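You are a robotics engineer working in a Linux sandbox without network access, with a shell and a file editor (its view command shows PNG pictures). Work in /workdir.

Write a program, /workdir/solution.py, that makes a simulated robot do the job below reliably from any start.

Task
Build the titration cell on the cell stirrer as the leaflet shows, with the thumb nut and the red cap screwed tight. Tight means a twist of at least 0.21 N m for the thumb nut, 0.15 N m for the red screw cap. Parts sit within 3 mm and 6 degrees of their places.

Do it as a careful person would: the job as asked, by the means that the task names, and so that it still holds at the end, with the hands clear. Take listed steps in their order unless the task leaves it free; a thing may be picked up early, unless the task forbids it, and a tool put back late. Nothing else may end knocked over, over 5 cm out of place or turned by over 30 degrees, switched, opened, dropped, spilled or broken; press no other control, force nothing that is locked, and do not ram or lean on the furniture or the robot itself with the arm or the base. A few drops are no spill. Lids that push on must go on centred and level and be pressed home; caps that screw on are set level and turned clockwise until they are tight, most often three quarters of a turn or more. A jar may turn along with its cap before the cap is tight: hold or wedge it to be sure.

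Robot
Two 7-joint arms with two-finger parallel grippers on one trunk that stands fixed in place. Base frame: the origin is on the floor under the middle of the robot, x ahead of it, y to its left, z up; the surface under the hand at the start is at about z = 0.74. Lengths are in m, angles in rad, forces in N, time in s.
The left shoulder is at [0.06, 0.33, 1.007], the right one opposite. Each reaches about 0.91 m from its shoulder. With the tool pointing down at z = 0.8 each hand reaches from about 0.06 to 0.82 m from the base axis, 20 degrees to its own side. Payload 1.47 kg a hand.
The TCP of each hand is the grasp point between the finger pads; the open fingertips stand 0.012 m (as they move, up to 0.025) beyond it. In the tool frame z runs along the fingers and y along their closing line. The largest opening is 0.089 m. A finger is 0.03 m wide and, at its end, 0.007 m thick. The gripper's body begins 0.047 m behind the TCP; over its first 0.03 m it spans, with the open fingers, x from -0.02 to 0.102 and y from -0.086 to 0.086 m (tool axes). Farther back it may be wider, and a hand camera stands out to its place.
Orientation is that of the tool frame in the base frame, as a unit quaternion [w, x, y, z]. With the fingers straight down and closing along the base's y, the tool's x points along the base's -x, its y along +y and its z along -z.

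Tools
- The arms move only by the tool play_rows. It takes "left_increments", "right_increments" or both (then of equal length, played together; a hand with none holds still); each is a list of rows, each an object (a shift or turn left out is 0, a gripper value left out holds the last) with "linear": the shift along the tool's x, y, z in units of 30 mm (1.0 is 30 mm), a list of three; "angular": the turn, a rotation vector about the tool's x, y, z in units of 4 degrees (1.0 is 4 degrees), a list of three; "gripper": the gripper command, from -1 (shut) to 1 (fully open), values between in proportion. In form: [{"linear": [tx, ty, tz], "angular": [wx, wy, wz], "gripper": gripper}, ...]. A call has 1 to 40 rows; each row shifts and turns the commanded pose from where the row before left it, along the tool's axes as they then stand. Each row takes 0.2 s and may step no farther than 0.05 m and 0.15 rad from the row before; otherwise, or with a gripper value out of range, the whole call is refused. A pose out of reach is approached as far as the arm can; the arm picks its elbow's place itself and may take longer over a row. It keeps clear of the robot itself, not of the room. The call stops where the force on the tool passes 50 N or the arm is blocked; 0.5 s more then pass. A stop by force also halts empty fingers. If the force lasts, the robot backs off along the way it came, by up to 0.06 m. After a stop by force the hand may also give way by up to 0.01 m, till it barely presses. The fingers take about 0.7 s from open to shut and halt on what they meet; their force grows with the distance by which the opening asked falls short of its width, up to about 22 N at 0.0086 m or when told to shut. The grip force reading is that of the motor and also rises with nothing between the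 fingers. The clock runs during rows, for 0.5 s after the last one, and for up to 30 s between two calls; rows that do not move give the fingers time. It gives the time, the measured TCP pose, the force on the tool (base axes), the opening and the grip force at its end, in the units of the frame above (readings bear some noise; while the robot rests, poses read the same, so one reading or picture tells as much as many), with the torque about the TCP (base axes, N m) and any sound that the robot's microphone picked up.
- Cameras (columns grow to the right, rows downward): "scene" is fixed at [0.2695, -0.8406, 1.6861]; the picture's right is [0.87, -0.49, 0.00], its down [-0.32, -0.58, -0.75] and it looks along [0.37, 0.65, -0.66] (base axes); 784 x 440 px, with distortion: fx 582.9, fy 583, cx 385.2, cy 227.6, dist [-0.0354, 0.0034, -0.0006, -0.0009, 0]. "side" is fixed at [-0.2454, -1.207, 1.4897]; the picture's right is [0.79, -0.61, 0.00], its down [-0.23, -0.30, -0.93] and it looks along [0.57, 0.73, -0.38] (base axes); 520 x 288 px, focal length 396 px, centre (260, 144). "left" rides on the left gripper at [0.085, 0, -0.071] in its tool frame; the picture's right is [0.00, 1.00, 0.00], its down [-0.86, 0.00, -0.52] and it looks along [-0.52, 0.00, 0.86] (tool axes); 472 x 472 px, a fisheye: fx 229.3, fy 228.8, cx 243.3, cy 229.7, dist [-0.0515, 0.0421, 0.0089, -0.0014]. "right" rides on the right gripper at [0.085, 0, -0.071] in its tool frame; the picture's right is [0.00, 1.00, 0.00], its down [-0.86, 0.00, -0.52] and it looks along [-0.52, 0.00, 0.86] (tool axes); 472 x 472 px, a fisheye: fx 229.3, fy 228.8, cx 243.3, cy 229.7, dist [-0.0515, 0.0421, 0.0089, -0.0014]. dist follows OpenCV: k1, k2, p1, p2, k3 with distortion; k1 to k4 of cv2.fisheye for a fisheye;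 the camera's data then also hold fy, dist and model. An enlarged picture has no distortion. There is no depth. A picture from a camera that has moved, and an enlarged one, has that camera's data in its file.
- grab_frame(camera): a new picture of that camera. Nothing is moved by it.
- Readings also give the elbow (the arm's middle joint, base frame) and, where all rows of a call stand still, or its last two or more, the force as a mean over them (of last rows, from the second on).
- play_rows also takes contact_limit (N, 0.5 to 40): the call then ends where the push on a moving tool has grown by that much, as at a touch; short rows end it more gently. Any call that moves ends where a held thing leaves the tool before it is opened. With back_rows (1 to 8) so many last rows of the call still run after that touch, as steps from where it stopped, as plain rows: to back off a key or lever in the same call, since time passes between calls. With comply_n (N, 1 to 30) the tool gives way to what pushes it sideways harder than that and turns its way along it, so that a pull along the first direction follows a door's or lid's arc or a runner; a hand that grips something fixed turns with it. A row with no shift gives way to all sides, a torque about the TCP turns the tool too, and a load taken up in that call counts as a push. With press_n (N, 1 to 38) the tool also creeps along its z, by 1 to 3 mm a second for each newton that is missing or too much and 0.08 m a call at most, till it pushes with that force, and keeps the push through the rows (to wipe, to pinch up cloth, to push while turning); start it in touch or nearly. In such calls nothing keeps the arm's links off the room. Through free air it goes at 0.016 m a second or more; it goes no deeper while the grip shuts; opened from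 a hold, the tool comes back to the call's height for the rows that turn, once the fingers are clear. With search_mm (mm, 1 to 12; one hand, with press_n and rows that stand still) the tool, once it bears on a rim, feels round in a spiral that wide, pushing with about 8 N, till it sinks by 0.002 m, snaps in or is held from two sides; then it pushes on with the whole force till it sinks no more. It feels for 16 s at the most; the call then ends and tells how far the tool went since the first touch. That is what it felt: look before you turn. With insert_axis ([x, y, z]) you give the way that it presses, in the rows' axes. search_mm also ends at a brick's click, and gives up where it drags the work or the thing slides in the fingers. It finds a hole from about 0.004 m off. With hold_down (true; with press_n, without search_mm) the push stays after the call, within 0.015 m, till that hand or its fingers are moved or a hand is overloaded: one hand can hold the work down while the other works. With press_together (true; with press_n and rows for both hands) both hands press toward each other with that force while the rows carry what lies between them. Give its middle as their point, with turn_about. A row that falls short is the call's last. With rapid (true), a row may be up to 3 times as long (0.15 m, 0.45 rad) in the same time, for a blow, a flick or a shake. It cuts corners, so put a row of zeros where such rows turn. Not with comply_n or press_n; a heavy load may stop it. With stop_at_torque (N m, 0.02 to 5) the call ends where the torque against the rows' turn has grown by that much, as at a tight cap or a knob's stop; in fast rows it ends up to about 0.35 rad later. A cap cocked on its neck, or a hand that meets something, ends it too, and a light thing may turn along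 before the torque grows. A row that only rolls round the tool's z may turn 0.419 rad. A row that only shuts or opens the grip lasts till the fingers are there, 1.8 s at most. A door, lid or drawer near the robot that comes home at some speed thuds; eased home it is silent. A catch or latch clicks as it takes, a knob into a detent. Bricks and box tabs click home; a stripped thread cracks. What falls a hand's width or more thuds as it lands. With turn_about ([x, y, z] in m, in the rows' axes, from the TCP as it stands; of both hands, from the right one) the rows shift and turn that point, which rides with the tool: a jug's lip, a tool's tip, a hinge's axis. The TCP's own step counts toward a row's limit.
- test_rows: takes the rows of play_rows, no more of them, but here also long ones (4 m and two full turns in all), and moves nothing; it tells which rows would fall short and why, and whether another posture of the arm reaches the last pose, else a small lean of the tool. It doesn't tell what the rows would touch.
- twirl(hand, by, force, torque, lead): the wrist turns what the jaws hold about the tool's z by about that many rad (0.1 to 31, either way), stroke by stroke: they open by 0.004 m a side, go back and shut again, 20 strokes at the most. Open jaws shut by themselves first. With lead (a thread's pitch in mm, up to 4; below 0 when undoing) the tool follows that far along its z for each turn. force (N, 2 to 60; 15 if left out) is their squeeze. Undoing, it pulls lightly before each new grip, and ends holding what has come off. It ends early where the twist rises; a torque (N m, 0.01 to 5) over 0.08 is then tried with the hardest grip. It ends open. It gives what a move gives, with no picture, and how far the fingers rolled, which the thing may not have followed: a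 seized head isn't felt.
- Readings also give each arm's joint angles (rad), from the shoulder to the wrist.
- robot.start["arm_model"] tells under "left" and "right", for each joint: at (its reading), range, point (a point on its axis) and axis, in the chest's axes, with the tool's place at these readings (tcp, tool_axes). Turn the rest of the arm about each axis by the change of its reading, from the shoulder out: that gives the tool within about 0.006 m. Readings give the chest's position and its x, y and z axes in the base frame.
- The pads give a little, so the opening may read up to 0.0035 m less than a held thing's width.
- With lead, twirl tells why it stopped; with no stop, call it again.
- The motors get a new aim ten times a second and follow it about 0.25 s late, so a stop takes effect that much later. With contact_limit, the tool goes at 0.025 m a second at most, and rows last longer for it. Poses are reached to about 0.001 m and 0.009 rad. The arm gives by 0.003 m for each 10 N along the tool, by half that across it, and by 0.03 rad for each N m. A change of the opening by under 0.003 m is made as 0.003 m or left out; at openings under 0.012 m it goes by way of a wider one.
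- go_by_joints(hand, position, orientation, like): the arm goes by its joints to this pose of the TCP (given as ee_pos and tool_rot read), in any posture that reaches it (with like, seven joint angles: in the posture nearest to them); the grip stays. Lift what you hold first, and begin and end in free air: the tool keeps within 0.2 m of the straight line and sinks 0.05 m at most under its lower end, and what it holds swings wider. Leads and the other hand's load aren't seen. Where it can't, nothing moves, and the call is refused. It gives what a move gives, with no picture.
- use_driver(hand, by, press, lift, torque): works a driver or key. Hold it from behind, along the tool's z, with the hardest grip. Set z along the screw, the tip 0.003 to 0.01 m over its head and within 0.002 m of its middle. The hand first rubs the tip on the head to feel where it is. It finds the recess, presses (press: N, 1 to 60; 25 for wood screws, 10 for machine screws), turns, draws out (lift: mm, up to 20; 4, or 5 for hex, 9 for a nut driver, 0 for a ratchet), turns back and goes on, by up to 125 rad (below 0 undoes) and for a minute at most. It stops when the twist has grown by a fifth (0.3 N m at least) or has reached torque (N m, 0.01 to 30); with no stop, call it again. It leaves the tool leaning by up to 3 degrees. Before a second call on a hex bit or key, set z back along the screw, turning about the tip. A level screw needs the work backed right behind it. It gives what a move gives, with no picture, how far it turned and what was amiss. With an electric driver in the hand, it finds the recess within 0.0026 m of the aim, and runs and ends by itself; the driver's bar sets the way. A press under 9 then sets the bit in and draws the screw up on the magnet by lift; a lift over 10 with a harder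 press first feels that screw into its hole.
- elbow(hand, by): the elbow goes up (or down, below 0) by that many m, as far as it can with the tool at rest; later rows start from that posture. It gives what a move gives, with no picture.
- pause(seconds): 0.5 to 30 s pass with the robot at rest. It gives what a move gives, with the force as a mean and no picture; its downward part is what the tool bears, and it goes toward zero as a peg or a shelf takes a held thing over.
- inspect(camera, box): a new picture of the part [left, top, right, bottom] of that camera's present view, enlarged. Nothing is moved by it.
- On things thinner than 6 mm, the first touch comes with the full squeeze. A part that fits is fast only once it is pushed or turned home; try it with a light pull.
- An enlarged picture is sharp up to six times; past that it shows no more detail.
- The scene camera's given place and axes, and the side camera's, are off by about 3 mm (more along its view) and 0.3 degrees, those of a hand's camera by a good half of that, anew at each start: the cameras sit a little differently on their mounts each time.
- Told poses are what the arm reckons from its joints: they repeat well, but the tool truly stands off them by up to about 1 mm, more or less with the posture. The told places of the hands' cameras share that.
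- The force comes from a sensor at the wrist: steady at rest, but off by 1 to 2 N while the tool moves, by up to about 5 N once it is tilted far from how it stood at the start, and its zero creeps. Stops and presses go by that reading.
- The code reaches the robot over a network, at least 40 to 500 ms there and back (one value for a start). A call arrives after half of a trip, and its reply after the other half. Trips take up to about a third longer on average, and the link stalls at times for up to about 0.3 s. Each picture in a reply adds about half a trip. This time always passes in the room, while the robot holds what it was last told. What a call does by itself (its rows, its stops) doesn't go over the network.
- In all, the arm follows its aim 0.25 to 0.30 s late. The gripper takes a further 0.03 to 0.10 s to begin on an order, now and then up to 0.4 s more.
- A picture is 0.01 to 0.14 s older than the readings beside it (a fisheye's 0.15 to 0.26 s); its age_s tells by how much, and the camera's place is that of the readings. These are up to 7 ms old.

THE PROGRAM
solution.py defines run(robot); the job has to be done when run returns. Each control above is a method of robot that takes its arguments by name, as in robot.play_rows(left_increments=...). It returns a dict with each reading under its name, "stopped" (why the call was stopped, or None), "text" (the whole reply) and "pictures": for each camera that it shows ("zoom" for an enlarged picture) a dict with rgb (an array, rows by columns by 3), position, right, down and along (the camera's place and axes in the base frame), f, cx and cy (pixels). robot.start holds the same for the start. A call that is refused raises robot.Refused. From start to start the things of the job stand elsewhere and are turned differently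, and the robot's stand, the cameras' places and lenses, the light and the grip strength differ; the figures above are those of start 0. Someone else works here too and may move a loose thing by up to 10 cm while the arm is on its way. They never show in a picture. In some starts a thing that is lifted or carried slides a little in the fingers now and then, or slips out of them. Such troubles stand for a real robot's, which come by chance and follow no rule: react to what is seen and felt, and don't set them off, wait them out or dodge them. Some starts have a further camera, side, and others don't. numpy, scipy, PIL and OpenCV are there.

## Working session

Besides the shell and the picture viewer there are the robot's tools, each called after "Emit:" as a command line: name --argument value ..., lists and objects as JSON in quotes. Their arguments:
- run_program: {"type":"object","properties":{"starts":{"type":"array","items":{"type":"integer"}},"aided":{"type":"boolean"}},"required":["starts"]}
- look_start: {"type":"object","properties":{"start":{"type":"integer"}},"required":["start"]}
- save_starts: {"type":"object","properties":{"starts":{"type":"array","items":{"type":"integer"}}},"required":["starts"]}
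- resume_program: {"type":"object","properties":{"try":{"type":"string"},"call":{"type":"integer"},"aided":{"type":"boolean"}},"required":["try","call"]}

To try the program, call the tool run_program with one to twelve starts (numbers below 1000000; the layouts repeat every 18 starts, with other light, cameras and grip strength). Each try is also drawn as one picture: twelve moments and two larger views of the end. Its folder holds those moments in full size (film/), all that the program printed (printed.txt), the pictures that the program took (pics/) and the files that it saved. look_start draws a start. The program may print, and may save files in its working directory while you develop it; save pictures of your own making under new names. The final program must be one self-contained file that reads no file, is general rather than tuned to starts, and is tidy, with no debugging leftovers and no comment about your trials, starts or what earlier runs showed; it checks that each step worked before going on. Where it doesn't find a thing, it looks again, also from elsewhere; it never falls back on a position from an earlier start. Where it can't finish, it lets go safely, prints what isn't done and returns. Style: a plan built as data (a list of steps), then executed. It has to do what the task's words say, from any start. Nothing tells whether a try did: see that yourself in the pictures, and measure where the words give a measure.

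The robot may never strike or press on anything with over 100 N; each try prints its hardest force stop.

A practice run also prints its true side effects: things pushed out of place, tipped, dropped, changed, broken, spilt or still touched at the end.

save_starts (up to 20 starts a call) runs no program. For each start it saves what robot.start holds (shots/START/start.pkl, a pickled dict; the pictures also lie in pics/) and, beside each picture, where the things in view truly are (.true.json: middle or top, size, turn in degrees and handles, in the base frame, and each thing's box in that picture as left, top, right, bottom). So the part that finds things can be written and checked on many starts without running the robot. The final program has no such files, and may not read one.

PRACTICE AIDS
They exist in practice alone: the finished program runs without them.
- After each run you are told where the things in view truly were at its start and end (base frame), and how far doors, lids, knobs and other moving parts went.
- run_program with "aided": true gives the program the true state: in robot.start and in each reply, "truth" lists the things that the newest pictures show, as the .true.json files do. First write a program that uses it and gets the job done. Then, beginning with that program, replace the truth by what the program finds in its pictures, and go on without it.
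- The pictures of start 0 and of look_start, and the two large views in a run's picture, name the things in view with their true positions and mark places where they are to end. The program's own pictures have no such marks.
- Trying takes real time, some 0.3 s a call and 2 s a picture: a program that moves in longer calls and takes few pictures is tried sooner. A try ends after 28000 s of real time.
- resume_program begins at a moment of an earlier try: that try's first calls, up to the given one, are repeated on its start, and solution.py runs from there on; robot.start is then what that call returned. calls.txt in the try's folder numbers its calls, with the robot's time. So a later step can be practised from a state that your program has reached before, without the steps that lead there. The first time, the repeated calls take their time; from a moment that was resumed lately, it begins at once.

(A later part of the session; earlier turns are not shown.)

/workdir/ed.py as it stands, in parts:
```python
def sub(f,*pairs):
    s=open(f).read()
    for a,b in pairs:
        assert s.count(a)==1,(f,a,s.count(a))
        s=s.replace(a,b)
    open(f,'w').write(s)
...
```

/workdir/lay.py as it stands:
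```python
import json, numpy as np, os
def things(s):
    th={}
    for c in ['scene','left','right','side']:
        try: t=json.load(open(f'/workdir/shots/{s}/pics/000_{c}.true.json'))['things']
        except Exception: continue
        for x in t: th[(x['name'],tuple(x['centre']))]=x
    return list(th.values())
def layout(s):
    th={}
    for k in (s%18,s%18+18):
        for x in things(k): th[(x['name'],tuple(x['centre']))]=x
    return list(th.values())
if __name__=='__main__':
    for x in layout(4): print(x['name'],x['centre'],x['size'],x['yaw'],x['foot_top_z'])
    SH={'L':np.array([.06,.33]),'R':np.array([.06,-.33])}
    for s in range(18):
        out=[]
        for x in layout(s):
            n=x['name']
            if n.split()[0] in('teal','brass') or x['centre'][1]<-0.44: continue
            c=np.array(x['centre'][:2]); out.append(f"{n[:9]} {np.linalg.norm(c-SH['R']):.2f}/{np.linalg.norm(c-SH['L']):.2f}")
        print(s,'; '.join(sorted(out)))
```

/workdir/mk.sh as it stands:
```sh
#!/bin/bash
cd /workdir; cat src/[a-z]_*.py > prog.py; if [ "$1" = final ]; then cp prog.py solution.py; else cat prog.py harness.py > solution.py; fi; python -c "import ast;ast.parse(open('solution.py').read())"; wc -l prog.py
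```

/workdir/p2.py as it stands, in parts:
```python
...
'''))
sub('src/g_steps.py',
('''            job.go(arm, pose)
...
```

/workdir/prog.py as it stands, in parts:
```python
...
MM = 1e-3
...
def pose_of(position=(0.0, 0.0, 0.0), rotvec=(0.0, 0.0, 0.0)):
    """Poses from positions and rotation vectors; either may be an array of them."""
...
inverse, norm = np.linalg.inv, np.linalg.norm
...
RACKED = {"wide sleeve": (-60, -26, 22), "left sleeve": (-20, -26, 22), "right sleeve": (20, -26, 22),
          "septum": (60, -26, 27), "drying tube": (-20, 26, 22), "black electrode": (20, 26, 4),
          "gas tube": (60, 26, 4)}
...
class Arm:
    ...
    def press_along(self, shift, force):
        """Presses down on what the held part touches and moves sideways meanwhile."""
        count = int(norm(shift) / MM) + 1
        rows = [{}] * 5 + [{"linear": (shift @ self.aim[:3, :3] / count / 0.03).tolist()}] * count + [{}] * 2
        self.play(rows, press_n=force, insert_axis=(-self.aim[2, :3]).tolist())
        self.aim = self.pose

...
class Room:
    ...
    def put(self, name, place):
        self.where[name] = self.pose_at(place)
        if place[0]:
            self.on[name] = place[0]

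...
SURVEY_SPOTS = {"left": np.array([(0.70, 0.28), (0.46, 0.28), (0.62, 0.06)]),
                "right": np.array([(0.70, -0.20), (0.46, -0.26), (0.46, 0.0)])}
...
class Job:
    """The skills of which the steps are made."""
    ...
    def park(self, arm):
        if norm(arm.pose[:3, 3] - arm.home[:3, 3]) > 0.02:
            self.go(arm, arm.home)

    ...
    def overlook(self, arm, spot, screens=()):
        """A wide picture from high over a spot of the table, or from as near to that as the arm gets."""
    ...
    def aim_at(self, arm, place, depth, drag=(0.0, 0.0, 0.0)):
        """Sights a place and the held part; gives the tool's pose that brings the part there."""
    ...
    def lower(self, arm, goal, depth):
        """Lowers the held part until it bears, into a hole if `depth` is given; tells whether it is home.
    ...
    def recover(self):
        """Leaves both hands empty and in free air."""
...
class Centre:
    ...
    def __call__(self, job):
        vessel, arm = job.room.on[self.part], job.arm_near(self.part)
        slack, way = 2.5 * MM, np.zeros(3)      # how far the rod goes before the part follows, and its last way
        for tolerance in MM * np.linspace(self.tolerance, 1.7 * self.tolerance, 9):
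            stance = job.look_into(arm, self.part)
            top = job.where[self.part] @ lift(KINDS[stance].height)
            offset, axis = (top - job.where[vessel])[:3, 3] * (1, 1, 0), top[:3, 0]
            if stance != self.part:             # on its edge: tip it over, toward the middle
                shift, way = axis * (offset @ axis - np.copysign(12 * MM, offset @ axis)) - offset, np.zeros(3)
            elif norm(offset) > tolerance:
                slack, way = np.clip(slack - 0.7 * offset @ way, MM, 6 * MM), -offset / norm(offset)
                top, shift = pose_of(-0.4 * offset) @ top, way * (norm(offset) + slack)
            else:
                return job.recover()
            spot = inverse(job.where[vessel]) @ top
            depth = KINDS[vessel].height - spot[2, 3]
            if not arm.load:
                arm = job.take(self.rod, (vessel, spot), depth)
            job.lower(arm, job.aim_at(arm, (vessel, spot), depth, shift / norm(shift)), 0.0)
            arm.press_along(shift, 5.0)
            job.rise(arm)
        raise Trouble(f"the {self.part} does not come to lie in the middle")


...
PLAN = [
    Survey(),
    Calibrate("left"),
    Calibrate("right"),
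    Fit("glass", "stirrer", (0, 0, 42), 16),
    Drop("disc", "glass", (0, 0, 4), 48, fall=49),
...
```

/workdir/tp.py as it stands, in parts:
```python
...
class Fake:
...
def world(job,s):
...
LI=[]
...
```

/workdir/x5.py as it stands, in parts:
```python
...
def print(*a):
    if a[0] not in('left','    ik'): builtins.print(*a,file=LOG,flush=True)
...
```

```bash
cd /workdir; cat ed.py; cat > e1.py <<'E'
from ed import *
sub('g_steps',"np.copysign(12 * MM, offset @ axis)","np.copysign(14 * MM, offset @ axis)")
sub('g_steps',"""                top, shift = pose_of(-0.4 * offset) @ top, way * (norm(offset) + slack)
""","""                shift = way * (norm(offset) + slack)
""")
sub('g_steps',"""            job.lower(arm, job.aim_at(arm, (vessel, spot), depth, shift / norm(shift)), 0.0)
            arm.press_along(shift, 5.0)
""","""            if job.lower(arm, job.aim_at(arm, (vessel, spot), depth, shift / norm(shift)), 0.0):
                arm.press_along(shift, 5.0)
""")
E
python e1.py; ./mk.sh; cat tp.py
```

```text
def sub(f,*pairs):
    s=open(f).read()
    for a,b in pairs:
        assert s.count(a)==1,(f,a,s.count(a))
        s=s.replace(a,b)
    open(f,'w').write(s)
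def cut(f,a,b,new=''):
    s=open(f).read(); i=s.index(a); j=s.index(b,i) if b else len(s); open(f,'w').write(s[:i]+new+s[j:])
1487 prog.py
import sys,time,pickle
exec(open('prog.py').read())
from lay import layout
TN={'stirrer':'cell stirrer','rack':'electrode holder','glass':'glass cell body','disc':'stirring disc','lid':'cell lid','thumb nut':'thumb nut','red cap':'red screw cap','generator':'generator electrode'}
LEAF={0:(.897,-.09),1:(.878,-.202),2:(.839,-.02),3:(.913,-.109),5:(.864,-.127),6:(.859,-.132),7:(.888,-.088),8:(.829,-.019),9:(.82,-.142),10:(.806,-.147),12:(.83,-.08),13:(.789,-.061)}
class Fake:
    class Refused(Exception): pass
    def __init__(s,n): s.start=pickle.load(open(f'shots/{n}/start.pkl','rb'))
def world(job,s):
    for t in layout(s):
        for n,tn in TN.items():
            if t['name']==tn:
                p=pose_of([*t['centre'][:2],TABLE])
                if not KINDS[n].round: p=p@spin(np.radians(t['yaw']))
                job.where[n]=p@pose_of((0,-0.018,0)) if n in('lid','stirrer') else p
        if t['name']=='rubber septum': rk=pose_of([*t['centre'][:2],TABLE])@spin(np.radians(t['yaw']))@pose_of((-.06,.026,0))
    job.where['rack']=rk
    for n,sl in RACKED.items(): job.where[n]=pose_of(carry(rk,MM*np.array([sl]))[0])
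    far=max(carry(p,KINDS[n].points)[:,0].max() for n,p in job.where.items() if p[1,3]<0.1)
    job.where['leaflet']=pose_of((*LEAF.get(s,(max(far+0.095,0.79),-0.1)),TABLE))@spin(-np.pi/2)@LEAFLET_STANCE
def setp(arm,pose,q=None):
    if q is None: q=arm.kinematics.solve(pose[None])[0][0]
    r=arm.readings; h=arm.side; r[h+'_ee_pos']=pose[:3,3]; r[h+'_tool_rot']=np.roll(Rotation.from_matrix(pose[:3,:3]).as_quat(),1); r[h+'_joint angles']=q; r[h+'_elbow']=arm.kinematics.forward(q[None])[1][0,3]
N=[0]
def sw(a,p,q): N[0]+=1; setp(a,p,q)
Arm.swing=sw
Arm.rest=lambda a:None
Arm.open_to=lambda a,w:a.readings.__setitem__(a.side+'_width',min(w,0.089))
_ch=cheapest; C=[0]
def cheapest(o,c): o=list(o); C[0]=min(x[0] for x in o); return _ch(o,c)
def fol(a,poses,**k): setp(a,poses[-1]); a.aim=poses[-1]; return False
Arm.follow=fol; Arm.ease=lambda a,i:None; Arm.look=lambda *a:type('V',(),{'white':0}); Arm.press_along=lambda *a:None
Arm.swing=lambda a,p,q:(sw(a,p,q),setattr(a,'aim',p))
Job.measure=lambda j,a,n:j.where[n]; Job.review=lambda j,a,s:bool(j.overlook(a,s)); Job.check_hold=lambda *a:None
def co(j,a,n,g): fol(a,[j.where[n]@g]); a.open_to(KINDS[n].grip.width*MM); return inverse(g)
def lo(j,a,g,d): j.go(a,j.room.above(a,lift(d)@g)); fol(a,[g]); return True
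Job.close_on=co; Job.lower=lo
LI=[]
def li(j,a,n):
    j.go(a,j.room.vantage(a,pose_of((j.where['glass']-a.aim)[:3,3]*(1,1,0))@a.aim,n)); j.where[n]=pose_of(LI.pop(0) if LI else (0,0,0))@j.where['glass']@lift(0.004); return n
Job.look_into=li
_pt=Room.plan_transfer
def pt(r,n,*a): x=_pt(r,n,*a); out.append(f"{n[:2]} {x[0].side[0]}{d(x[1])}"+(f"h{np.degrees(np.arctan2(x[1][1,0],x[1][0,0])):.0f}" if n=='lid' else '')+f":{C[0]:.0f}"); return x
Room.plan_transfer=pt
def d(g): return f"{np.degrees(np.arcsin(g[2,0])):.0f}"
if __name__=='__main__':
  for s in map(int,sys.argv[1].split(',')) if len(sys.argv)>1 else range(18):
    job=Job(Fake(s)); out=[]; t0=time.time(); N[0]=0; room=job.room
    try:
        for arm in job.arms:
            for spot in SURVEY_SPOTS[arm.side]: job.overlook(arm,spot)
            job.park(arm)
        world(job,s); room.on.update(dict.fromkeys(RACKED,'rack'))
        for st in PLAN:
            if isinstance(st,(Fit,Calibrate)): st(job)
            elif isinstance(st,Centre):
                O=[MM*np.array([5*np.cos(a),5*np.sin(a),0]) for a in (s,s+2,s+4)]+[np.zeros(3)]
                LI[:]=O; st(job)
            elif isinstance(st,Screw):
                n=st.part; arm,g,stroke=room.plan_strokes(n,lift(-7*MM)@job.where[n]); out.append(f"S {arm.side[0]}{d(g)}/{stroke:.1f}")
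                job.make_way_for(arm); job.go(arm,room.above(arm,lift(.015)@job.where[n]@g)); job.where[n]=lift(-7*MM)@job.where[n]
        for arm in job.arms: job.park(arm)
    except Trouble as e: out.append('TROUBLE '+str(e))
    print(s,'|'.join(out),flush=True)Traceback (most recent call last):
  File "/workdir/e1.py", line 2, in <module>
    sub('g_steps',"np.copysign(12 * MM, offset @ axis)","np.copysign(14 * MM, offset @ axis)")
    ~~~^^^^^^^^^^^^^^^^^^^^^^^^^^^^^^^^^^^^^^^^^^^^^^^^^^^^^^^^^^^^^^^^^^^^^^^^^^^^^^^^^^^^^^^
  File "/workdir/ed.py", line 2, in sub
    s=open(f).read()
      ~~~~^^^
FileNotFoundError: [Errno 2] No such file or directory: 'g_steps'
```

```bash
cd /workdir; cat > e1.py <<'E'
from ed import *
sub('src/g_steps.py',("np.copysign(12 * MM, offset @ axis)","np.copysign(14 * MM, offset @ axis)"),
("""                top, shift = pose_of(-0.4 * offset) @ top, way * (norm(offset) + slack)
""","""                shift = way * (norm(offset) + slack)
"""),
("""            job.lower(arm, job.aim_at(arm, (vessel, spot), depth, shift / norm(shift)), 0.0)
            arm.press_along(shift, 5.0)
""","""            if job.lower(arm, job.aim_at(arm, (vessel, spot), depth, shift / norm(shift)), 0.0):
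                arm.press_along(shift, 5.0)
"""))
E
python e1.py; ./mk.sh; sed -i 's/O=\[MM\*np.array(\[5\*np.cos(a),5\*np.sin(a),0\])/O=[MM*np.array([9.5*np.cos(a),9.5*np.sin(a),0])/' tp.py; (python tp.py 0,1,2,3,4,5,6,7,8 > tp_a.txt 2>&1 & python tp.py 9,10,11,12,13,14,15,16,17 > tp_b.txt 2>&1; wait); cat tp_a.txt tp_b.txt
```

```text
1487 prog.py
0 gl l15:1|di r0:3|ga r15:2|TROUBLE the gas tube cannot be brought to its place
1 gl r5:1|di l0:3|ga r15:2|li l10h170:1|th l15:1|S r0/2.3|se r10:3|re l10:1|S l15/2.3|ri r5:2|le l20:3|wi r5:3|bl l35:2|ga r10:1|ge r15:2|dr r10:1
2 gl l0:0|di l0:2|ga r0:1|li l0h0:1|th r5:1|S l10/2.1|se r5:2|re r0:1|S l0/2.3|ri r5:2|le r0:2|wi r0:2|bl r5:1|ga r0:1|ge r5:2|dr r5:1
3 gl l15:1|di l15:4|ga r15:2|TROUBLE the gas tube cannot be brought to its place
4 gl r0:0|di l0:2|ga r0:1|li l0h180:1|th r0:1|S r0/2.3|se r5:2|re l0:1|S r0/2.3|ri r0:2|le r0:2|wi r0:2|bl r0:1|ga r0:1|ge r0:1|dr r0:0
5 gl r0:0|di r0:2|ga r0:1|li l15h20:2|th r10:1|S r20/1.9|se r5:2|re r0:1|S r0/2.3|ri r0:2|le r0:2|wi r0:2|bl r5:1|ga r0:1|ge r10:2|dr r5:1
6 gl l10:1|di r0:2|ga r5:1|li l20h10:1|th r10:1|S r25/2.1|se r5:2|re r0:1|S r0/2.3|ri r0:2|le r5:2|wi r5:2|bl r10:1|ga r0:1|ge r10:2|dr r5:1
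7 gl r0:0|di l0:2|ga r0:1|li l0h0:1|th l15:1|S r0/2.3|se r5:2|re r0:1|S l0/2.3|ri r0:2|le r0:2|wi r5:2|bl r0:1|ga r0:1|ge r0:1|dr r5:1
8 gl l0:0|di l0:2|ga r15:2|TROUBLE the gas tube cannot be brought to its place
9 gl l0:0|di r0:3|ga r15:2|TROUBLE the gas tube cannot be brought to its place
10 gl l0:0|di l0:2|ga r15:2|TROUBLE the gas tube cannot be brought to its place
11 gl r0:0|di r0:2|ga r5:1|li l0h180:1|th l15:1|S r0/2.3|se r5:2|re r0:1|S l0/2.3|ri r0:2|le r5:2|wi r0:2|bl r20:2|ga r0:1|ge r5:2|dr r5:1
12 gl r0:0|di r0:2|ga r10:2|li l20h-120:2|th r0:1|S r0/2.3|se r5:2|re r5:1|S r15/2.1|ri r5:2|le r5:2|wi r0:2|bl r15:2|ga r5:1|ge r5:2|dr r0:0
13 gl l0:0|di r0:2|ga r0:1|li l0h180:1|th l0:1|S r0/2.3|se r5:2|re l0:1|S l0/2.3|ri r0:2|le r0:2|wi r0:2|bl r0:1|ga r0:1|ge l0:1|dr r0:0
14 gl l5:1|di r15:4|ga r15:2|li l0h180:1|th l30:2|S l0/2.3|se r10:3|re r15:1|S l0/2.3|ri l15:3|le r5:2|wi l5:2|bl r10:1|ga l30:2|ge l0:1|dr r5:1
15 gl l5:1|di l0:3|ga r40:4|li l5h-160:2|th l20:1|S l30/1.6|se r30:4|re l10:1|S l0/2.3|ri l25:4|le l20:3|wi l15:2|bl l35:2|ga r40:3|ge l15:2|dr l30:1
16 gl l5:1|di l0:2|ga r0:1|li l10h0:1|th r0:1|S r0/2.3|se r5:2|re r0:1|S r0/2.3|ri r0:2|le r0:2|wi r0:2|bl r0:1|ga r0:1|ge r10:2|dr r0:0
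17 gl r0:0|di l15:4|ga r0:1|li r10h180:1|th r5:1|S r15/2.1|se r5:2|re r0:1|S r0/2.3|ri r0:2|le r0:2|wi r0:2|bl r0:1|ga r0:1|ge r0:2|dr r0:0
```

```bash
cd /workdir; cat > tc.py <<'E'
import sys
from tp import *
import tp
for s in map(int,sys.argv[1].split(',')):
    job=Job(Fake(s)); tp.out=out=[]; room=job.room
    for arm in job.arms:
        job.overlook(arm,SURVEY_SPOTS[arm.side][0]); job.park(arm)
    world(job,s); room.on.update(dict.fromkeys(RACKED,'rack'))
    room.put('glass',PLAN[3].place); room.put('disc',PLAN[4].place)
    for a in np.arange(6)*1.05:
        LI[:]=[MM*np.array([r*np.cos(b),r*np.sin(b),0]) for r,b in ((9.5,a),(4,a+1),(0,0))]
        try: PLAN[5](job)
        except Trouble as e: out.append(f'TROUBLE{len(LI)} '+str(e)[:20]); job.recover()
    print(s,'|'.join(out),flush=True)
E
(python tc.py 0,1,3,5,6,8,9 > tp_a.txt 2>&1 & python tc.py 10,11,12,14,15,16,17 > tp_b.txt 2>&1; wait); cat tp_a.txt tp_b.txt
```

```text
0 ga r15:2|ga r15:2|ga r15:2|ga r10:2|ga r10:2|ga r15:2
1 ga r15:2|ga r15:2|ga r35:2|ga r10:2|ga r10:2|ga r35:2
3 ga r20:2|ga r20:2|ga r20:3|ga r15:2|ga r15:2|ga r30:2
5 ga r5:1|ga r0:1|ga r0:1|ga r0:1|ga r0:1|ga r0:1
6 ga r5:1|ga r5:1|ga r0:2|ga r0:1|ga r0:1|ga r0:2
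8 ga r15:2|ga r15:2|ga r35:2|ga r10:2|ga r10:2|ga r35:2
9 ga r15:2|ga r15:2|ga r15:2|ga r10:2|ga r10:2|ga r15:2
10 ga r20:2|ga r20:2|ga r20:2|ga r15:2|ga r15:2|ga r20:2
11 ga r5:1|ga r5:1|ga r0:2|ga r0:1|ga r0:1|ga r0:2
12 ga r5:2|ga r5:2|ga r10:2|ga r5:1|ga r5:1|ga r10:2
14 ga r10:2|ga r10:2|ga r15:2|ga r10:2|ga r10:2|ga r15:2
15 ga r40:3|ga r40:3|ga r40:4|ga r40:3|ga r40:3|ga r40:4
16 ga r0:1|ga r0:1|ga r0:1|ga r0:1|ga r0:1|ga r0:1
17 ga r0:1|ga r0:1|ga r0:1|ga r0:1|ga r0:1|ga r0:1
```

```bash
cd /workdir; ./mk.sh
```

```text
1487 prog.py
```

Emit:
run_program --starts '[54,55,56,57,58,59,62,63,64,68,69,71]' --aided true

```text
start 54: the program ran to its end; ended at 922 s after 578 calls; force stops 0; side effects: none; picture: runs/040_start54/film.png
truly, at the start (base frame, m): cell stirrer middle [0.643, 0.005, 0.831], turned -179.0 degrees; glass cell body middle [0.781, 0.189, 0.79], turned 23.0 degrees; stirring disc middle [0.586, -0.212, 0.745], turned -86.0 degrees; cell lid middle [0.62, 0.265, 0.76], turned 141.0 degrees; rubber septum middle [0.726, -0.309, 0.774], turned -73.0 degrees; wide joint sleeve middle [0.69, -0.195, 0.772], turned -73.0 degrees; narrow joint sleeve middle [0.702, -0.233, 0.772], turned -73.0 degrees; narrow joint sleeve middle [0.714, -0.271, 0.772], turned -73.0 degrees; generator electrode middle [0.742, -0.029, 0.785], turned -32.0 degrees; orange drying tube middle [0.751, -0.217, 0.793], turned -73.0 degrees; black indicator electrode middle [0.763, -0.256, 0.796], turned -73.0 degrees; gas inlet tube middle [0.775, -0.294, 0.794], turned -73.0 degrees; thumb nut middle [0.538, 0.07, 0.748], turned 145.0 degrees; red screw cap middle [0.546, -0.006, 0.751], turned -146.0 degrees; brass spacer middle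 [0.54, -0.605, 0.748], turned 90.0 degrees; brass spacer middle [0.54, -0.655, 0.748], turned 90.0 degrees
truly, at the end (base frame, m): cell stirrer middle [0.643, 0.005, 0.831], turned -179.0 degrees; glass cell body middle [0.642, 0.022, 0.832], turned -17.0 degrees; stirring disc middle [0.642, 0.023, 0.791], turned -67.0 degrees; cell lid middle [0.642, 0.004, 0.896], turned -178.0 degrees; rubber septum middle [0.641, 0.048, 0.917], turned -41.0 degrees; wide joint sleeve middle [0.643, 0.001, 0.893], turned 53.0 degrees; narrow joint sleeve middle [0.668, 0.025, 0.893], turned -100.0 degrees; narrow joint sleeve middle [0.617, 0.024, 0.893], turned -46.0 degrees; generator electrode middle [0.643, 0.0, 0.884], turned -2.0 degrees; orange drying tube middle [0.643, 0.0, 0.948], turned -51.0 degrees; black indicator electrode middle [0.668, 0.025, 0.891], turned -162.0 degrees; gas inlet tube middle [0.617, 0.024, 0.889], turned -22.0 degrees; thumb nut middle [0.644, -0.045, 0.918], turned 112.0 degrees; red screw cap middle [0.641, 0.048, 0.916], turned 112.0 degrees

start 55: the program ran to its end; ended at 1037 s after 560 calls; force stops 0; side effects: none; picture: runs/040_start55/film.png
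truly, at the start (base frame, m): cell stirrer middle [0.66, -0.01, 0.831], turned 168.0 degrees; glass cell body middle [0.456, 0.172, 0.79], turned -45.0 degrees; stirring disc middle [0.685, 0.284, 0.745], turned 0.0 degrees; cell lid middle [0.597, 0.15, 0.76], turned -77.0 degrees; rubber septum middle [0.585, -0.275, 0.774], turned -105.0 degrees; wide joint sleeve middle [0.617, -0.159, 0.772], turned -105.0 degrees; narrow joint sleeve middle [0.606, -0.198, 0.772], turned -105.0 degrees; narrow joint sleeve middle [0.596, -0.236, 0.772], turned -105.0 degrees; generator electrode middle [0.491, -0.212, 0.785], turned 41.0 degrees; orange drying tube middle [0.657, -0.211, 0.793], turned -105.0 degrees; black indicator electrode middle [0.646, -0.25, 0.796], turned -105.0 degrees; gas inlet tube middle [0.635, -0.289, 0.794], turned -105.0 degrees; thumb nut middle [0.733, 0.21, 0.748], turned 132.0 degrees; red screw cap middle [0.53, -0.054, 0.751], turned 21.0 degrees; brass spacer middle [0.54, -0.605, 0.748], turned 90.0 degrees; brass spacer middle [0.54, -0.655, 0.748], turned 90.0 degrees
truly, at the end (base frame, m): cell stirrer middle [0.66, -0.01, 0.831], turned 168.0 degrees; glass cell body middle [0.665, 0.008, 0.832], turned -87.0 degrees; stirring disc middle [0.664, 0.007, 0.791], turned -33.0 degrees; cell lid middle [0.66, -0.009, 0.896], turned 168.0 degrees; rubber septum middle [0.669, 0.034, 0.917], turned -87.0 degrees; wide joint sleeve middle [0.66, -0.012, 0.893], turned 23.0 degrees; narrow joint sleeve middle [0.69, 0.005, 0.893], turned -107.0 degrees; narrow joint sleeve middle [0.64, 0.016, 0.893], turned -87.0 degrees; generator electrode middle [0.66, -0.012, 0.884], turned 130.0 degrees; orange drying tube middle [0.66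, -0.012, 0.948], turned -86.0 degrees; black indicator electrode middle [0.69, 0.005, 0.891], turned -116.0 degrees; gas inlet tube middle [0.64, 0.016, 0.889], turned -76.0 degrees; thumb nut middle [0.649, -0.058, 0.918], turned 91.0 degrees; red screw cap middle [0.669, 0.034, 0.916], turned -151.0 degrees

start 56: the program ran to its end; ended at 990 s after 609 calls; force stops 0; side effects: none; picture: runs/040_start56/film.png
truly, at the start (base frame, m): cell stirrer middle [0.597, 0.02, 0.831], turned -106.0 degrees; glass cell body middle [0.441, 0.115, 0.79], turned 175.0 degrees; stirring disc middle [0.523, -0.131, 0.745], turned -29.0 degrees; cell lid middle [0.661, 0.195, 0.76], turned -76.0 degrees; rubber septum middle [0.638, -0.289, 0.774], turned -77.0 degrees; wide joint sleeve middle [0.61, -0.172, 0.772], turned -77.0 degrees; narrow joint sleeve middle [0.619, -0.211, 0.772], turned -77.0 degrees; narrow joint sleeve middle [0.629, -0.25, 0.772], turned -77.0 degrees; generator electrode middle [0.678, -0.12, 0.785], turned 57.0 degrees; orange drying tube middle [0.67, -0.199, 0.793], turned -77.0 degrees; black indicator electrode middle [0.679, -0.238, 0.796], turned -77.0 degrees; gas inlet tube middle [0.688, -0.277, 0.794], turned -77.0 degrees; thumb nut middle [0.547, -0.188, 0.748], turned -61.0 degrees; red screw cap middle [0.382, -0.087, 0.751], turned -180.0 degrees; electrode holder middle [0.649, -0.225, 0.757], turned -77.0 degrees; turntable knob middle [0.5, -0.495, 0.748], turned 90.0 degrees
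truly, at the end (base frame, m): cell stirrer middle [0.598, 0.021, 0.831], turned -106.0 degrees; glass cell body middle [0.581, 0.027, 0.832], turned 179.0 degrees; stirring disc middle [0.582, 0.027, 0.791], turned -1.0 degrees; cell lid middle [0.599, 0.023, 0.896], turned -108.0 degrees; rubber septum middle [0.557, 0.037, 0.917], turned -54.0 degrees; wide joint sleeve middle [0.602, 0.022, 0.893], turned -117.0 degrees; narrow joint sleeve middle [0.588, 0.053, 0.893], turned 5.0 degrees; narrow joint sleeve middle [0.572, 0.005, 0.893], turned 28.0 degrees; generator electrode middle [0.602, 0.022, 0.884], turned 17.0 degrees; orange drying tube middle [0.602, 0.022, 0.948], turned -56.0 degrees; black indicator electrode middle [0.588, 0.054, 0.891], turned 34.0 degrees; gas inlet tube middle [0.572, 0.005, 0.889], turned -146.0 degrees; thumb nut middle [0.646, 0.007, 0.918], turned -55.0 degrees; red screw cap middle [0.557, 0.036, 0.916], turned 11.0 degrees
T 59 the lid does not stay where it is seen
T 76 the lid does not stay where it is seen
T 81 the lid does not stay where it is seen
T 98 the lid does not stay where it is seen
Could not set the left camera: the lid does not stay where it is seen.

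start 57: the program ran to its end; ended at 1037 s after 662 calls; force stops 0; side effects: none; picture: runs/040_start57/film.png
truly, at the start (base frame, m): cell stirrer middle [0.712, -0.02, 0.831], turned -91.0 degrees; glass cell body middle [0.624, 0.164, 0.79], turned -164.0 degrees; stirring disc middle [0.528, -0.098, 0.745], turned 179.0 degrees; cell lid middle [0.557, 0.308, 0.76], turned 8.0 degrees; rubber septum middle [0.7, -0.291, 0.774], turned -72.0 degrees; wide joint sleeve middle [0.664, -0.176, 0.772], turned -72.0 degrees; narrow joint sleeve middle [0.676, -0.215, 0.772], turned -72.0 degrees; narrow joint sleeve middle [0.688, -0.253, 0.772], turned -72.0 degrees; generator electrode middle [0.516, -0.038, 0.785], turned 20.0 degrees; orange drying tube middle [0.726, -0.199, 0.793], turned -72.0 degrees; black indicator electrode middle [0.738, -0.237, 0.796], turned -72.0 degrees; gas inlet tube middle [0.75, -0.275, 0.794], turned -72.0 degrees; thumb nut middle [0.77, 0.193, 0.748], turned -149.0 degrees; red screw cap middle [0.588, 0.069, 0.751], turned 31.0 degrees; brass spacer middle [0.59, -0.605, 0.748], turned 90.0 degrees; brass spacer middle [0.59, -0.555, 0.748], turned 90.0 degrees
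truly, at the end (base frame, m): cell stirrer middle [0.712, -0.02, 0.831], turned -91.0 degrees; glass cell body middle [0.694, -0.02, 0.832], turned -175.0 degrees; stirring disc middle [0.694, -0.019, 0.791], turned 129.0 degrees; cell lid middle [0.712, -0.021, 0.896], turned -90.0 degrees; rubber septum middle [0.668, -0.02, 0.917], turned -50.0 degrees; wide joint sleeve middle [0.715, -0.021, 0.893], turned -82.0 degrees; narrow joint sleeve middle [0.692, 0.005, 0.893], turned -44.0 degrees; narrow joint sleeve middle [0.692, -0.046, 0.893], turned -114.0 degrees; generator electrode middle [0.716, -0.021, 0.884], turned -42.0 degrees; orange drying tube middle [0.716, -0.022, 0.948], turned -54.0 degrees; black indicator electrode middle [0.693, 0.005, 0.891], turned 36.0 degrees; gas inlet tube middle [0.692, -0.046, 0.889], turned -105.0 degrees; thumb nut middle [0.762, -0.021, 0.918], turned -159.0 degrees; red screw cap middle [0.668, -0.02, 0.916], turned -175.0 degrees
T 196 the fingers did not close on the lid

start 58: the program ran to its end; ended at 1135 s after 655 calls; force stops 0; side effects: none; picture: runs/040_start58/film.png
truly, at the start (base frame, m): cell stirrer middle [0.386, -0.149, 0.831], turned 114.0 degrees; glass cell body middle [0.383, 0.099, 0.79], turned 38.0 degrees; stirring disc middle [0.608, 0.143, 0.745], turned 132.0 degrees; cell lid middle [0.469, 0.301, 0.76], turned -99.0 degrees; rubber septum middle [0.565, -0.304, 0.774], turned -99.0 degrees; wide joint sleeve middle [0.582, -0.185, 0.772], turned -99.0 degrees; narrow joint sleeve middle [0.576, -0.225, 0.772], turned -99.0 degrees; narrow joint sleeve middle [0.571, -0.265, 0.772], turned -99.0 degrees; generator electrode middle [0.678,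 -0.075, 0.785], turned 149.0 degrees; orange drying tube middle [0.628, -0.233, 0.793], turned -99.0 degrees; black indicator electrode middle [0.622, -0.272, 0.796], turned -99.0 degrees; gas inlet tube middle [0.616, -0.312, 0.794], turned -99.0 degrees; thumb nut middle [0.407, -0.036, 0.748], turned 164.0 degrees; red screw cap middle [0.605, 0.025, 0.751], turned -106.0 degrees; electrode holder middle [0.599, -0.249, 0.757], turned -99.0 degrees; turntable knob middle [0.5, -0.495, 0.748], turned 90.0 degrees
truly, at the end (base frame, m): cell stirrer middle [0.386, -0.149, 0.831], turned 115.0 degrees; glass cell body middle [0.403, -0.143, 0.832], turned 12.0 degrees; stirring disc middle [0.403, -0.143, 0.791], turned 98.0 degrees; cell lid middle [0.386, -0.15, 0.896], turned 113.0 degrees; rubber septum middle [0.426, -0.133, 0.917], turned -79.0 degrees; wide joint sleeve middle [0.384, -0.151, 0.893], turned -93.0 degrees; narrow joint sleeve middle [0.415, -0.165, 0.893], turned -102.0 degrees; narrow joint sleeve middle [0.394, -0.119, 0.893], turned 125.0 degrees; generator electrode middle [0.384, -0.152, 0.884], turned 154.0 degrees; orange drying tube middle [0.385, -0.152, 0.948], turned -83.0 degrees; black indicator electrode middle [0.415, -0.165, 0.891], turned -104.0 degrees; gas inlet tube middle [0.394, -0.12, 0.889], turned -119.0 degrees; thumb nut middle [0.34, -0.17, 0.918], turned 41.0 degrees; red screw cap middle [0.426, -0.133, 0.916], turned 37.0 degrees
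T 56 the gas tube does not stay where it is seen
T 73 the gas tube does not stay where it is seen
T 90 the gas tube does not stay where it is seen
T 107 the gas tube does not stay where it is seen
Could not set the right camera: the gas tube does not stay where it is seen.

start 59: the program ran to its end; ended at 1169 s after 662 calls; force stops 0; side effects: none; picture: runs/040_start59/film.png
truly, at the start (base frame, m): cell stirrer middle [0.663, -0.089, 0.831], turned -84.0 degrees; glass cell body middle [0.577, 0.042, 0.79], turned 14.0 degrees; stirring disc middle [0.481, -0.179, 0.745], turned 103.0 degrees; cell lid middle [0.724, 0.242, 0.76], turned -141.0 degrees; rubber septum middle [0.652, -0.314, 0.774], turned -95.0 degrees; wide joint sleeve middle [0.662, -0.195, 0.772], turned -95.0 degrees; narrow joint sleeve middle [0.658, -0.235, 0.772], turned -95.0 degrees; narrow joint sleeve middle [0.655, -0.275, 0.772], turned -95.0 degrees; generator electrode middle [0.611, 0.145, 0.785], turned -158.0 degrees; orange drying tube middle [0.71, -0.239, 0.793], turned -95.0 degrees; black indicator electrode middle [0.707, -0.279, 0.796], turned -95.0 degrees; gas inlet tube middle [0.704, -0.319, 0.794], turned -95.0 degrees; thumb nut middle [0.552, 0.152, 0.748], turned -27.0 degrees; red screw cap middle [0.403, -0.084, 0.751], turned -175.0 degrees
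truly, at the end (base frame, m): cell stirrer middle [0.663, -0.089, 0.831], turned -84.0 degrees; glass cell body middle [0.644, -0.091, 0.832], turned -8.0 degrees; stirring disc middle [0.643, -0.09, 0.791], turned -50.0 degrees; cell lid middle [0.663, -0.089, 0.896], turned -84.0 degrees; rubber septum middle [0.618, -0.094, 0.917], turned -70.0 degrees; wide joint sleeve middle [0.666, -0.089, 0.893], turned -66.0 degrees; narrow joint sleeve middle [0.641, -0.065, 0.893], turned 28.0 degrees; narrow joint sleeve middle [0.645, -0.116, 0.893], turned 96.0 degrees; generator electrode middle [0.667, -0.089, 0.884], turned 168.0 degrees; orange drying tube middle [0.667, -0.089, 0.948], turned -79.0 degrees; black indicator electrode middle [0.641, -0.065, 0.891], turned -119.0 degrees; gas inlet tube middle [0.645, -0.116, 0.889], turned -153.0 degrees; thumb nut middle [0.713, -0.084, 0.918], turned -63.0 degrees; red screw cap middle [0.619, -0.094, 0.916], turned -22.0 degrees

start 62: the program ran to its end; ended at 952 s after 612 calls; force stops 0; side effects: none; picture: runs/040_start62/film.png
truly, at the start (base frame, m): cell stirrer middle [0.658, 0.047, 0.831], turned -24.0 degrees; glass cell body middle [0.463, 0.027, 0.79], turned 14.0 degrees; stirring disc middle [0.605, 0.195, 0.745], turned 153.0 degrees; cell lid middle [0.684, 0.342, 0.76], turned 65.0 degrees; rubber septum middle [0.616, -0.286, 0.774], turned -100.0 degrees; wide joint sleeve middle [0.637, -0.168, 0.772], turned -100.0 degrees; narrow joint sleeve middle [0.63, -0.207, 0.772], turned -100.0 degrees; narrow joint sleeve middle [0.623, -0.246, 0.772], turned -100.0 degrees; generator electrode middle [0.499, -0.214, 0.785], turned 90.0 degrees; orange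 drying tube middle [0.681, -0.216, 0.793], turned -100.0 degrees; black indicator electrode middle [0.674, -0.256, 0.796], turned -100.0 degrees; gas inlet tube middle [0.667, -0.295, 0.794], turned -100.0 degrees; thumb nut middle [0.495, 0.181, 0.748], turned -37.0 degrees; red screw cap middle [0.558, -0.335, 0.751], turned 45.0 degrees; electrode holder middle [0.652, -0.231, 0.757], turned -100.0 degrees; turntable knob middle [0.5, -0.495, 0.748], turned 90.0 degrees
truly, at the end (base frame, m): cell stirrer middle [0.657, 0.047, 0.831], turned -24.0 degrees; glass cell body middle [0.649, 0.031, 0.832], turned -20.0 degrees; stirring disc middle [0.65, 0.031, 0.791], turned 145.0 degrees; cell lid middle [0.657, 0.047, 0.896], turned -24.0 degrees; rubber septum middle [0.639, 0.006, 0.917], turned -76.0 degrees; wide joint sleeve middle [0.659, 0.049, 0.893], turned -57.0 degrees; narrow joint sleeve middle [0.626, 0.039, 0.893], turned 8.0 degrees; narrow joint sleeve middle [0.673, 0.018, 0.893], turned -92.0 degrees; generator electrode middle [0.659, 0.049, 0.884], turned 95.0 degrees; orange drying tube middle [0.66, 0.049, 0.948], turned -73.0 degrees; black indicator electrode middle [0.625, 0.039, 0.891], turned -95.0 degrees; gas inlet tube middle [0.673, 0.018, 0.889], turned -75.0 degrees; thumb nut middle [0.678, 0.093, 0.918], turned -61.0 degrees; red screw cap middle [0.639, 0.006, 0.916], turned -121.0 degrees

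start 63: the program ran to its end; ended at 1089 s after 620 calls; force stops 0; side effects: none; picture: runs/040_start63/film.png
truly, at the start (base frame, m): cell stirrer middle [0.583, 0.09, 0.831], turned 161.0 degrees; glass cell body middle [0.378, 0.037, 0.79], turned 12.0 degrees; stirring disc middle [0.667, -0.077, 0.745], turned -43.0 degrees; cell lid middle [0.765, 0.276, 0.76], turned 66.0 degrees; rubber septum middle [0.517, -0.286, 0.774], turned -99.0 degrees; wide joint sleeve middle [0.536, -0.168, 0.772], turned -99.0 degrees; narrow joint sleeve middle [0.529, -0.207, 0.772], turned -99.0 degrees; narrow joint sleeve middle [0.523, -0.247, 0.772], turned -99.0 degrees; generator electrode middle [0.563, -0.356, 0.785], turned -42.0 degrees; orange drying tube middle [0.581, -0.216, 0.793], turned -99.0 degrees; black indicator electrode middle [0.574, -0.255, 0.796], turned -99.0 degrees; gas inlet tube middle [0.568, -0.295, 0.794], turned -99.0 degrees; thumb nut middle [0.543, 0.252, 0.748], turned -164.0 degrees; red screw cap middle [0.654, -0.315, 0.751], turned -18.0 degrees; electrode holder middle [0.552, -0.231, 0.757], turned -99.0 degrees; turntable knob middle [0.5, -0.495, 0.748], turned 90.0 degrees
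truly, at the end (base frame, m): cell stirrer middle [0.583, 0.09, 0.831], turned 161.0 degrees; glass cell body middle [0.588, 0.108, 0.832], turned 82.0 degrees; stirring disc middle [0.589, 0.107, 0.791], turned -16.0 degrees; cell lid middle [0.583, 0.09, 0.896], turned 161.0 degrees; rubber septum middle [0.597, 0.132, 0.917], turned -39.0 degrees; wide joint sleeve middle [0.582, 0.087, 0.893], turned -158.0 degrees; narrow joint sleeve middle [0.614, 0.101, 0.893], turned -97.0 degrees; narrow joint sleeve middle [0.565, 0.118, 0.893], turned -89.0 degrees; generator electrode middle [0.582, 0.086, 0.884], turned 31.0 degrees; orange drying tube middle [0.582, 0.087, 0.948], turned -67.0 degrees; black indicator electrode middle [0.613, 0.101, 0.891], turned -87.0 degrees; gas inlet tube middle [0.565, 0.118, 0.889], turned 112.0 degrees; thumb nut middle [0.567, 0.043, 0.918], turned 162.0 degrees; red screw cap middle [0.597, 0.132, 0.916], turned 163.0 degrees

start 64: the program ran to its end; ended at 1013 s after 620 calls; force stops 0; side effects: none; picture: runs/040_start64/film.png
truly, at the start (base frame, m): cell stirrer middle [0.429, 0.28, 0.831], turned 46.0 degrees; glass cell body middle [0.587, 0.06, 0.79], turned 28.0 degrees; stirring disc middle [0.555, -0.069, 0.745], turned 161.0 degrees; cell lid middle [0.77, 0.197, 0.76], turned -121.0 degrees; rubber septum middle [0.648, -0.322, 0.774], turned -83.0 degrees; wide joint sleeve middle [0.633, -0.203, 0.772], turned -83.0 degrees; narrow joint sleeve middle [0.638, -0.242, 0.772], turned -83.0 degrees; narrow joint sleeve middle [0.643, -0.282, 0.772], turned -83.0 degrees; generator electrode middle [0.499, 0.075, 0.785], turned -150.0 degrees; orange drying tube middle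 [0.69, -0.236, 0.793], turned -83.0 degrees; black indicator electrode middle [0.695, -0.275, 0.796], turned -83.0 degrees; gas inlet tube middle [0.7, -0.315, 0.794], turned -83.0 degrees; thumb nut middle [0.646, -0.096, 0.748], turned 57.0 degrees; red screw cap middle [0.556, -0.215, 0.751], turned -137.0 degrees; brass spacer middle [0.49, -0.655, 0.748], turned 90.0 degrees; brass spacer middle [0.49, -0.605, 0.748], turned 90.0 degrees
truly, at the end (base frame, m): cell stirrer middle [0.429, 0.281, 0.831], turned 46.0 degrees; glass cell body middle [0.443, 0.268, 0.832], turned 54.0 degrees; stirring disc middle [0.442, 0.268, 0.791], turned -131.0 degrees; cell lid middle [0.429, 0.28, 0.896], turned 46.0 degrees; rubber septum middle [0.46, 0.249, 0.917], turned -26.0 degrees; wide joint sleeve middle [0.428, 0.282, 0.893], turned -17.0 degrees; narrow joint sleeve middle [0.426, 0.248, 0.893], turned -111.0 degrees; narrow joint sleeve middle [0.461, 0.285, 0.893], turned -23.0 degrees; generator electrode middle [0.428, 0.282, 0.884], turned -163.0 degrees; orange drying tube middle [0.428, 0.282, 0.948], turned -17.0 degrees; black indicator electrode middle [0.427, 0.248, 0.891], turned 24.0 degrees; gas inlet tube middle [0.461, 0.285, 0.889], turned -33.0 degrees; thumb nut middle [0.393, 0.315, 0.918], turned 17.0 degrees; red screw cap middle [0.461, 0.25, 0.916], turned 68.0 degrees
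T 48 the gas tube does not stay where it is seen
T 53 the gas tube does not stay where it is seen
T 61 the gas tube does not stay where it is seen
T 66 the gas tube does not stay where it is seen
Could not set the right camera: the gas tube does not stay where it is seen.
T 194 the fingers did not close on the lid

start 68: the program ran to its end; ended at 909 s after 573 calls; force stops 0; side effects: none; picture: runs/040_start68/film.png
truly, at the start (base frame, m): cell stirrer middle [0.571, 0.091, 0.831], turned 107.0 degrees; glass cell body middle [0.728, 0.156, 0.79], turned 10.0 degrees; stirring disc middle [0.729, -0.029, 0.745], turned -131.0 degrees; cell lid middle [0.72, 0.343, 0.76], turned -98.0 degrees; rubber septum middle [0.54, -0.258, 0.774], turned -105.0 degrees; wide joint sleeve middle [0.572, -0.142, 0.772], turned -105.0 degrees; narrow joint sleeve middle [0.562, -0.181, 0.772], turned -105.0 degrees; narrow joint sleeve middle [0.551, -0.219, 0.772], turned -105.0 degrees; generator electrode middle [0.449, -0.161, 0.785], turned -32.0 degrees; orange drying tube middle [0.612, -0.195, 0.793], turned -105.0 degrees; black indicator electrode middle [0.601, -0.233, 0.796], turned -105.0 degrees; gas inlet tube middle [0.59, -0.272, 0.794], turned -105.0 degrees; thumb nut middle [0.79, 0.017, 0.748], turned 78.0 degrees; red screw cap middle [0.661, -0.344, 0.751], turned -46.0 degrees; brass spacer middle [0.54, -0.655, 0.748], turned 90.0 degrees; brass spacer middle [0.54, -0.605, 0.748], turned 90.0 degrees
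truly, at the end (base frame, m): cell stirrer middle [0.571, 0.09, 0.831], turned 107.0 degrees; glass cell body middle [0.589, 0.096, 0.832], turned 7.0 degrees; stirring disc middle [0.588, 0.096, 0.791], turned -146.0 degrees; cell lid middle [0.571, 0.091, 0.896], turned 107.0 degrees; rubber septum middle [0.613, 0.104, 0.917], turned -77.0 degrees; wide joint sleeve middle [0.569, 0.09, 0.893], turned -40.0 degrees; narrow joint sleeve middle [0.598, 0.073, 0.893], turned -24.0 degrees; narrow joint sleeve middle [0.584, 0.121, 0.893], turned -94.0 degrees; generator electrode middle [0.57, 0.09, 0.884], turned 33.0 degrees; orange drying tube middle [0.569, 0.09, 0.948], turned -80.0 degrees; black indicator electrode middle [0.598, 0.073, 0.891], turned -120.0 degrees; gas inlet tube middle [0.584, 0.122, 0.889], turned -100.0 degrees; thumb nut middle [0.523, 0.076, 0.918], turned 11.0 degrees; red screw cap middle [0.614, 0.103, 0.916], turned 136.0 degrees
T 97 the fingers did not close on the disc

start 69: the program ran to its end; ended at 950 s after 558 calls; force stops 0; side effects: none; picture: runs/040_start69/film.png
truly, at the start (base frame, m): cell stirrer middle [0.734, 0.158, 0.831], turned -109.0 degrees; glass cell body middle [0.571, 0.126, 0.79], turned 130.0 degrees; stirring disc middle [0.555, 0.015, 0.745], turned -60.0 degrees; cell lid middle [0.747, 0.328, 0.76], turned 147.0 degrees; rubber septum middle [0.659, -0.266, 0.774], turned -72.0 degrees; wide joint sleeve middle [0.622, -0.152, 0.772], turned -72.0 degrees; narrow joint sleeve middle [0.634, -0.19, 0.772], turned -72.0 degrees; narrow joint sleeve middle [0.647, -0.228, 0.772], turned -72.0 degrees; generator electrode middle [0.649, 0.019, 0.785], turned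 33.0 degrees; orange drying tube middle [0.684, -0.174, 0.793], turned -72.0 degrees; black indicator electrode middle [0.696, -0.213, 0.796], turned -72.0 degrees; gas inlet tube middle [0.708, -0.251, 0.794], turned -72.0 degrees; thumb nut middle [0.759, 0.039, 0.748], turned 120.0 degrees; red screw cap middle [0.659, -0.046, 0.751], turned -160.0 degrees; brass spacer middle [0.64, -0.605, 0.748], turned 90.0 degrees; brass spacer middle [0.64, -0.555, 0.748], turned 90.0 degrees
truly, at the end (base frame, m): cell stirrer middle [0.734, 0.158, 0.831], turned -109.0 degrees; glass cell body middle [0.716, 0.163, 0.832], turned 148.0 degrees; stirring disc middle [0.711, 0.154, 0.791], turned 129.0 degrees; cell lid middle [0.734, 0.157, 0.896], turned -110.0 degrees; rubber septum middle [0.679, -0.249, 0.774], turned -69.0 degrees; wide joint sleeve middle [0.625, -0.142, 0.772], turned -64.0 degrees; narrow joint sleeve middle [0.643, -0.177, 0.772], turned -63.0 degrees; narrow joint sleeve middle [0.661, -0.214, 0.772], turned -65.0 degrees; generator electrode middle [0.649, 0.019, 0.785], turned 33.0 degrees; orange drying tube middle [0.69, -0.155, 0.793], turned -64.0 degrees; black indicator electrode middle [0.707, -0.191, 0.796], turned -49.0 degrees; gas inlet tube middle [0.67, -0.204, 0.784], turned 64.0 degrees; thumb nut middle [0.782, 0.141, 0.918], turned 108.0 degrees; red screw cap middle [0.659, -0.046, 0.751], turned -160.0 degrees
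T 270 the disc does not come to lie in the middle
T 312 the right arm does not reach its goal
T 314 the right arm does not reach its goal
T 316 the right arm does not reach its goal
Could not centre the disc: the right arm does not reach its goal.
T 520 the fingers did not close on the septum
T 534 the fingers did not close on the septum
T 552 the septum slipped out of the fingers
Could not fit the septum: the septum slipped out of the fingers.
Not done: fit the septum; fit the red cap; screw the red cap tight; fit the right sleeve; fit the left sleeve; fit the wide sleeve; fit the black electrode; fit the gas tube; fit the generator; fit the drying tube; take the hands away.

start 71: the program ran to its end; ended at 926 s after 594 calls; force stops 0; side effects: none; picture: runs/040_start71/film.png
truly, at the start (base frame, m): cell stirrer middle [0.647, -0.106, 0.831], turned -91.0 degrees; glass cell body middle [0.442, -0.021, 0.79], turned -156.0 degrees; stirring disc middle [0.539, 0.343, 0.745], turned 113.0 degrees; cell lid middle [0.625, 0.136, 0.76], turned -124.0 degrees; rubber septum middle [0.569, -0.329, 0.774], turned -90.0 degrees; wide joint sleeve middle [0.569, -0.209, 0.772], turned -90.0 degrees; narrow joint sleeve middle [0.569, -0.249, 0.772], turned -90.0 degrees; narrow joint sleeve middle [0.569, -0.289, 0.772], turned -90.0 degrees; generator electrode middle [0.526, -0.104, 0.785], turned -153.0 degrees; orange drying tube middle [0.621, -0.249, 0.793], turned -90.0 degrees; black indicator electrode middle [0.621, -0.289, 0.796], turned -90.0 degrees; gas inlet tube middle [0.621, -0.329, 0.794], turned -90.0 degrees; thumb nut middle [0.377, 0.099, 0.748], turned 134.0 degrees; red screw cap middle [0.491, -0.23, 0.751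], turned 48.0 degrees; electrode holder middle [0.595, -0.269, 0.757], turned -90.0 degrees
truly, at the end (base frame, m): cell stirrer middle [0.647, -0.106, 0.831], turned -91.0 degrees; glass cell body middle [0.63, -0.106, 0.832], turned 174.0 degrees; stirring disc middle [0.63, -0.107, 0.791], turned 131.0 degrees; cell lid middle [0.647, -0.106, 0.896], turned -90.0 degrees; rubber septum middle [0.603, -0.106, 0.917], turned -70.0 degrees; wide joint sleeve middle [0.65, -0.106, 0.893], turned -106.0 degrees; narrow joint sleeve middle [0.627, -0.08, 0.893], turned 21.0 degrees; narrow joint sleeve middle [0.627, -0.131, 0.893], turned 91.0 degrees; generator electrode middle [0.65, -0.106, 0.884], turned 77.0 degrees; orange drying tube middle [0.651, -0.105, 0.948], turned -81.0 degrees; black indicator electrode middle [0.628, -0.08, 0.891], turned -130.0 degrees; gas inlet tube middle [0.628, -0.132, 0.889], turned -140.0 degrees; thumb nut middle [0.697, -0.107, 0.918], turned 84.0 degrees; red screw cap middle [0.603, -0.106, 0.916], turned -134.0 degrees
```

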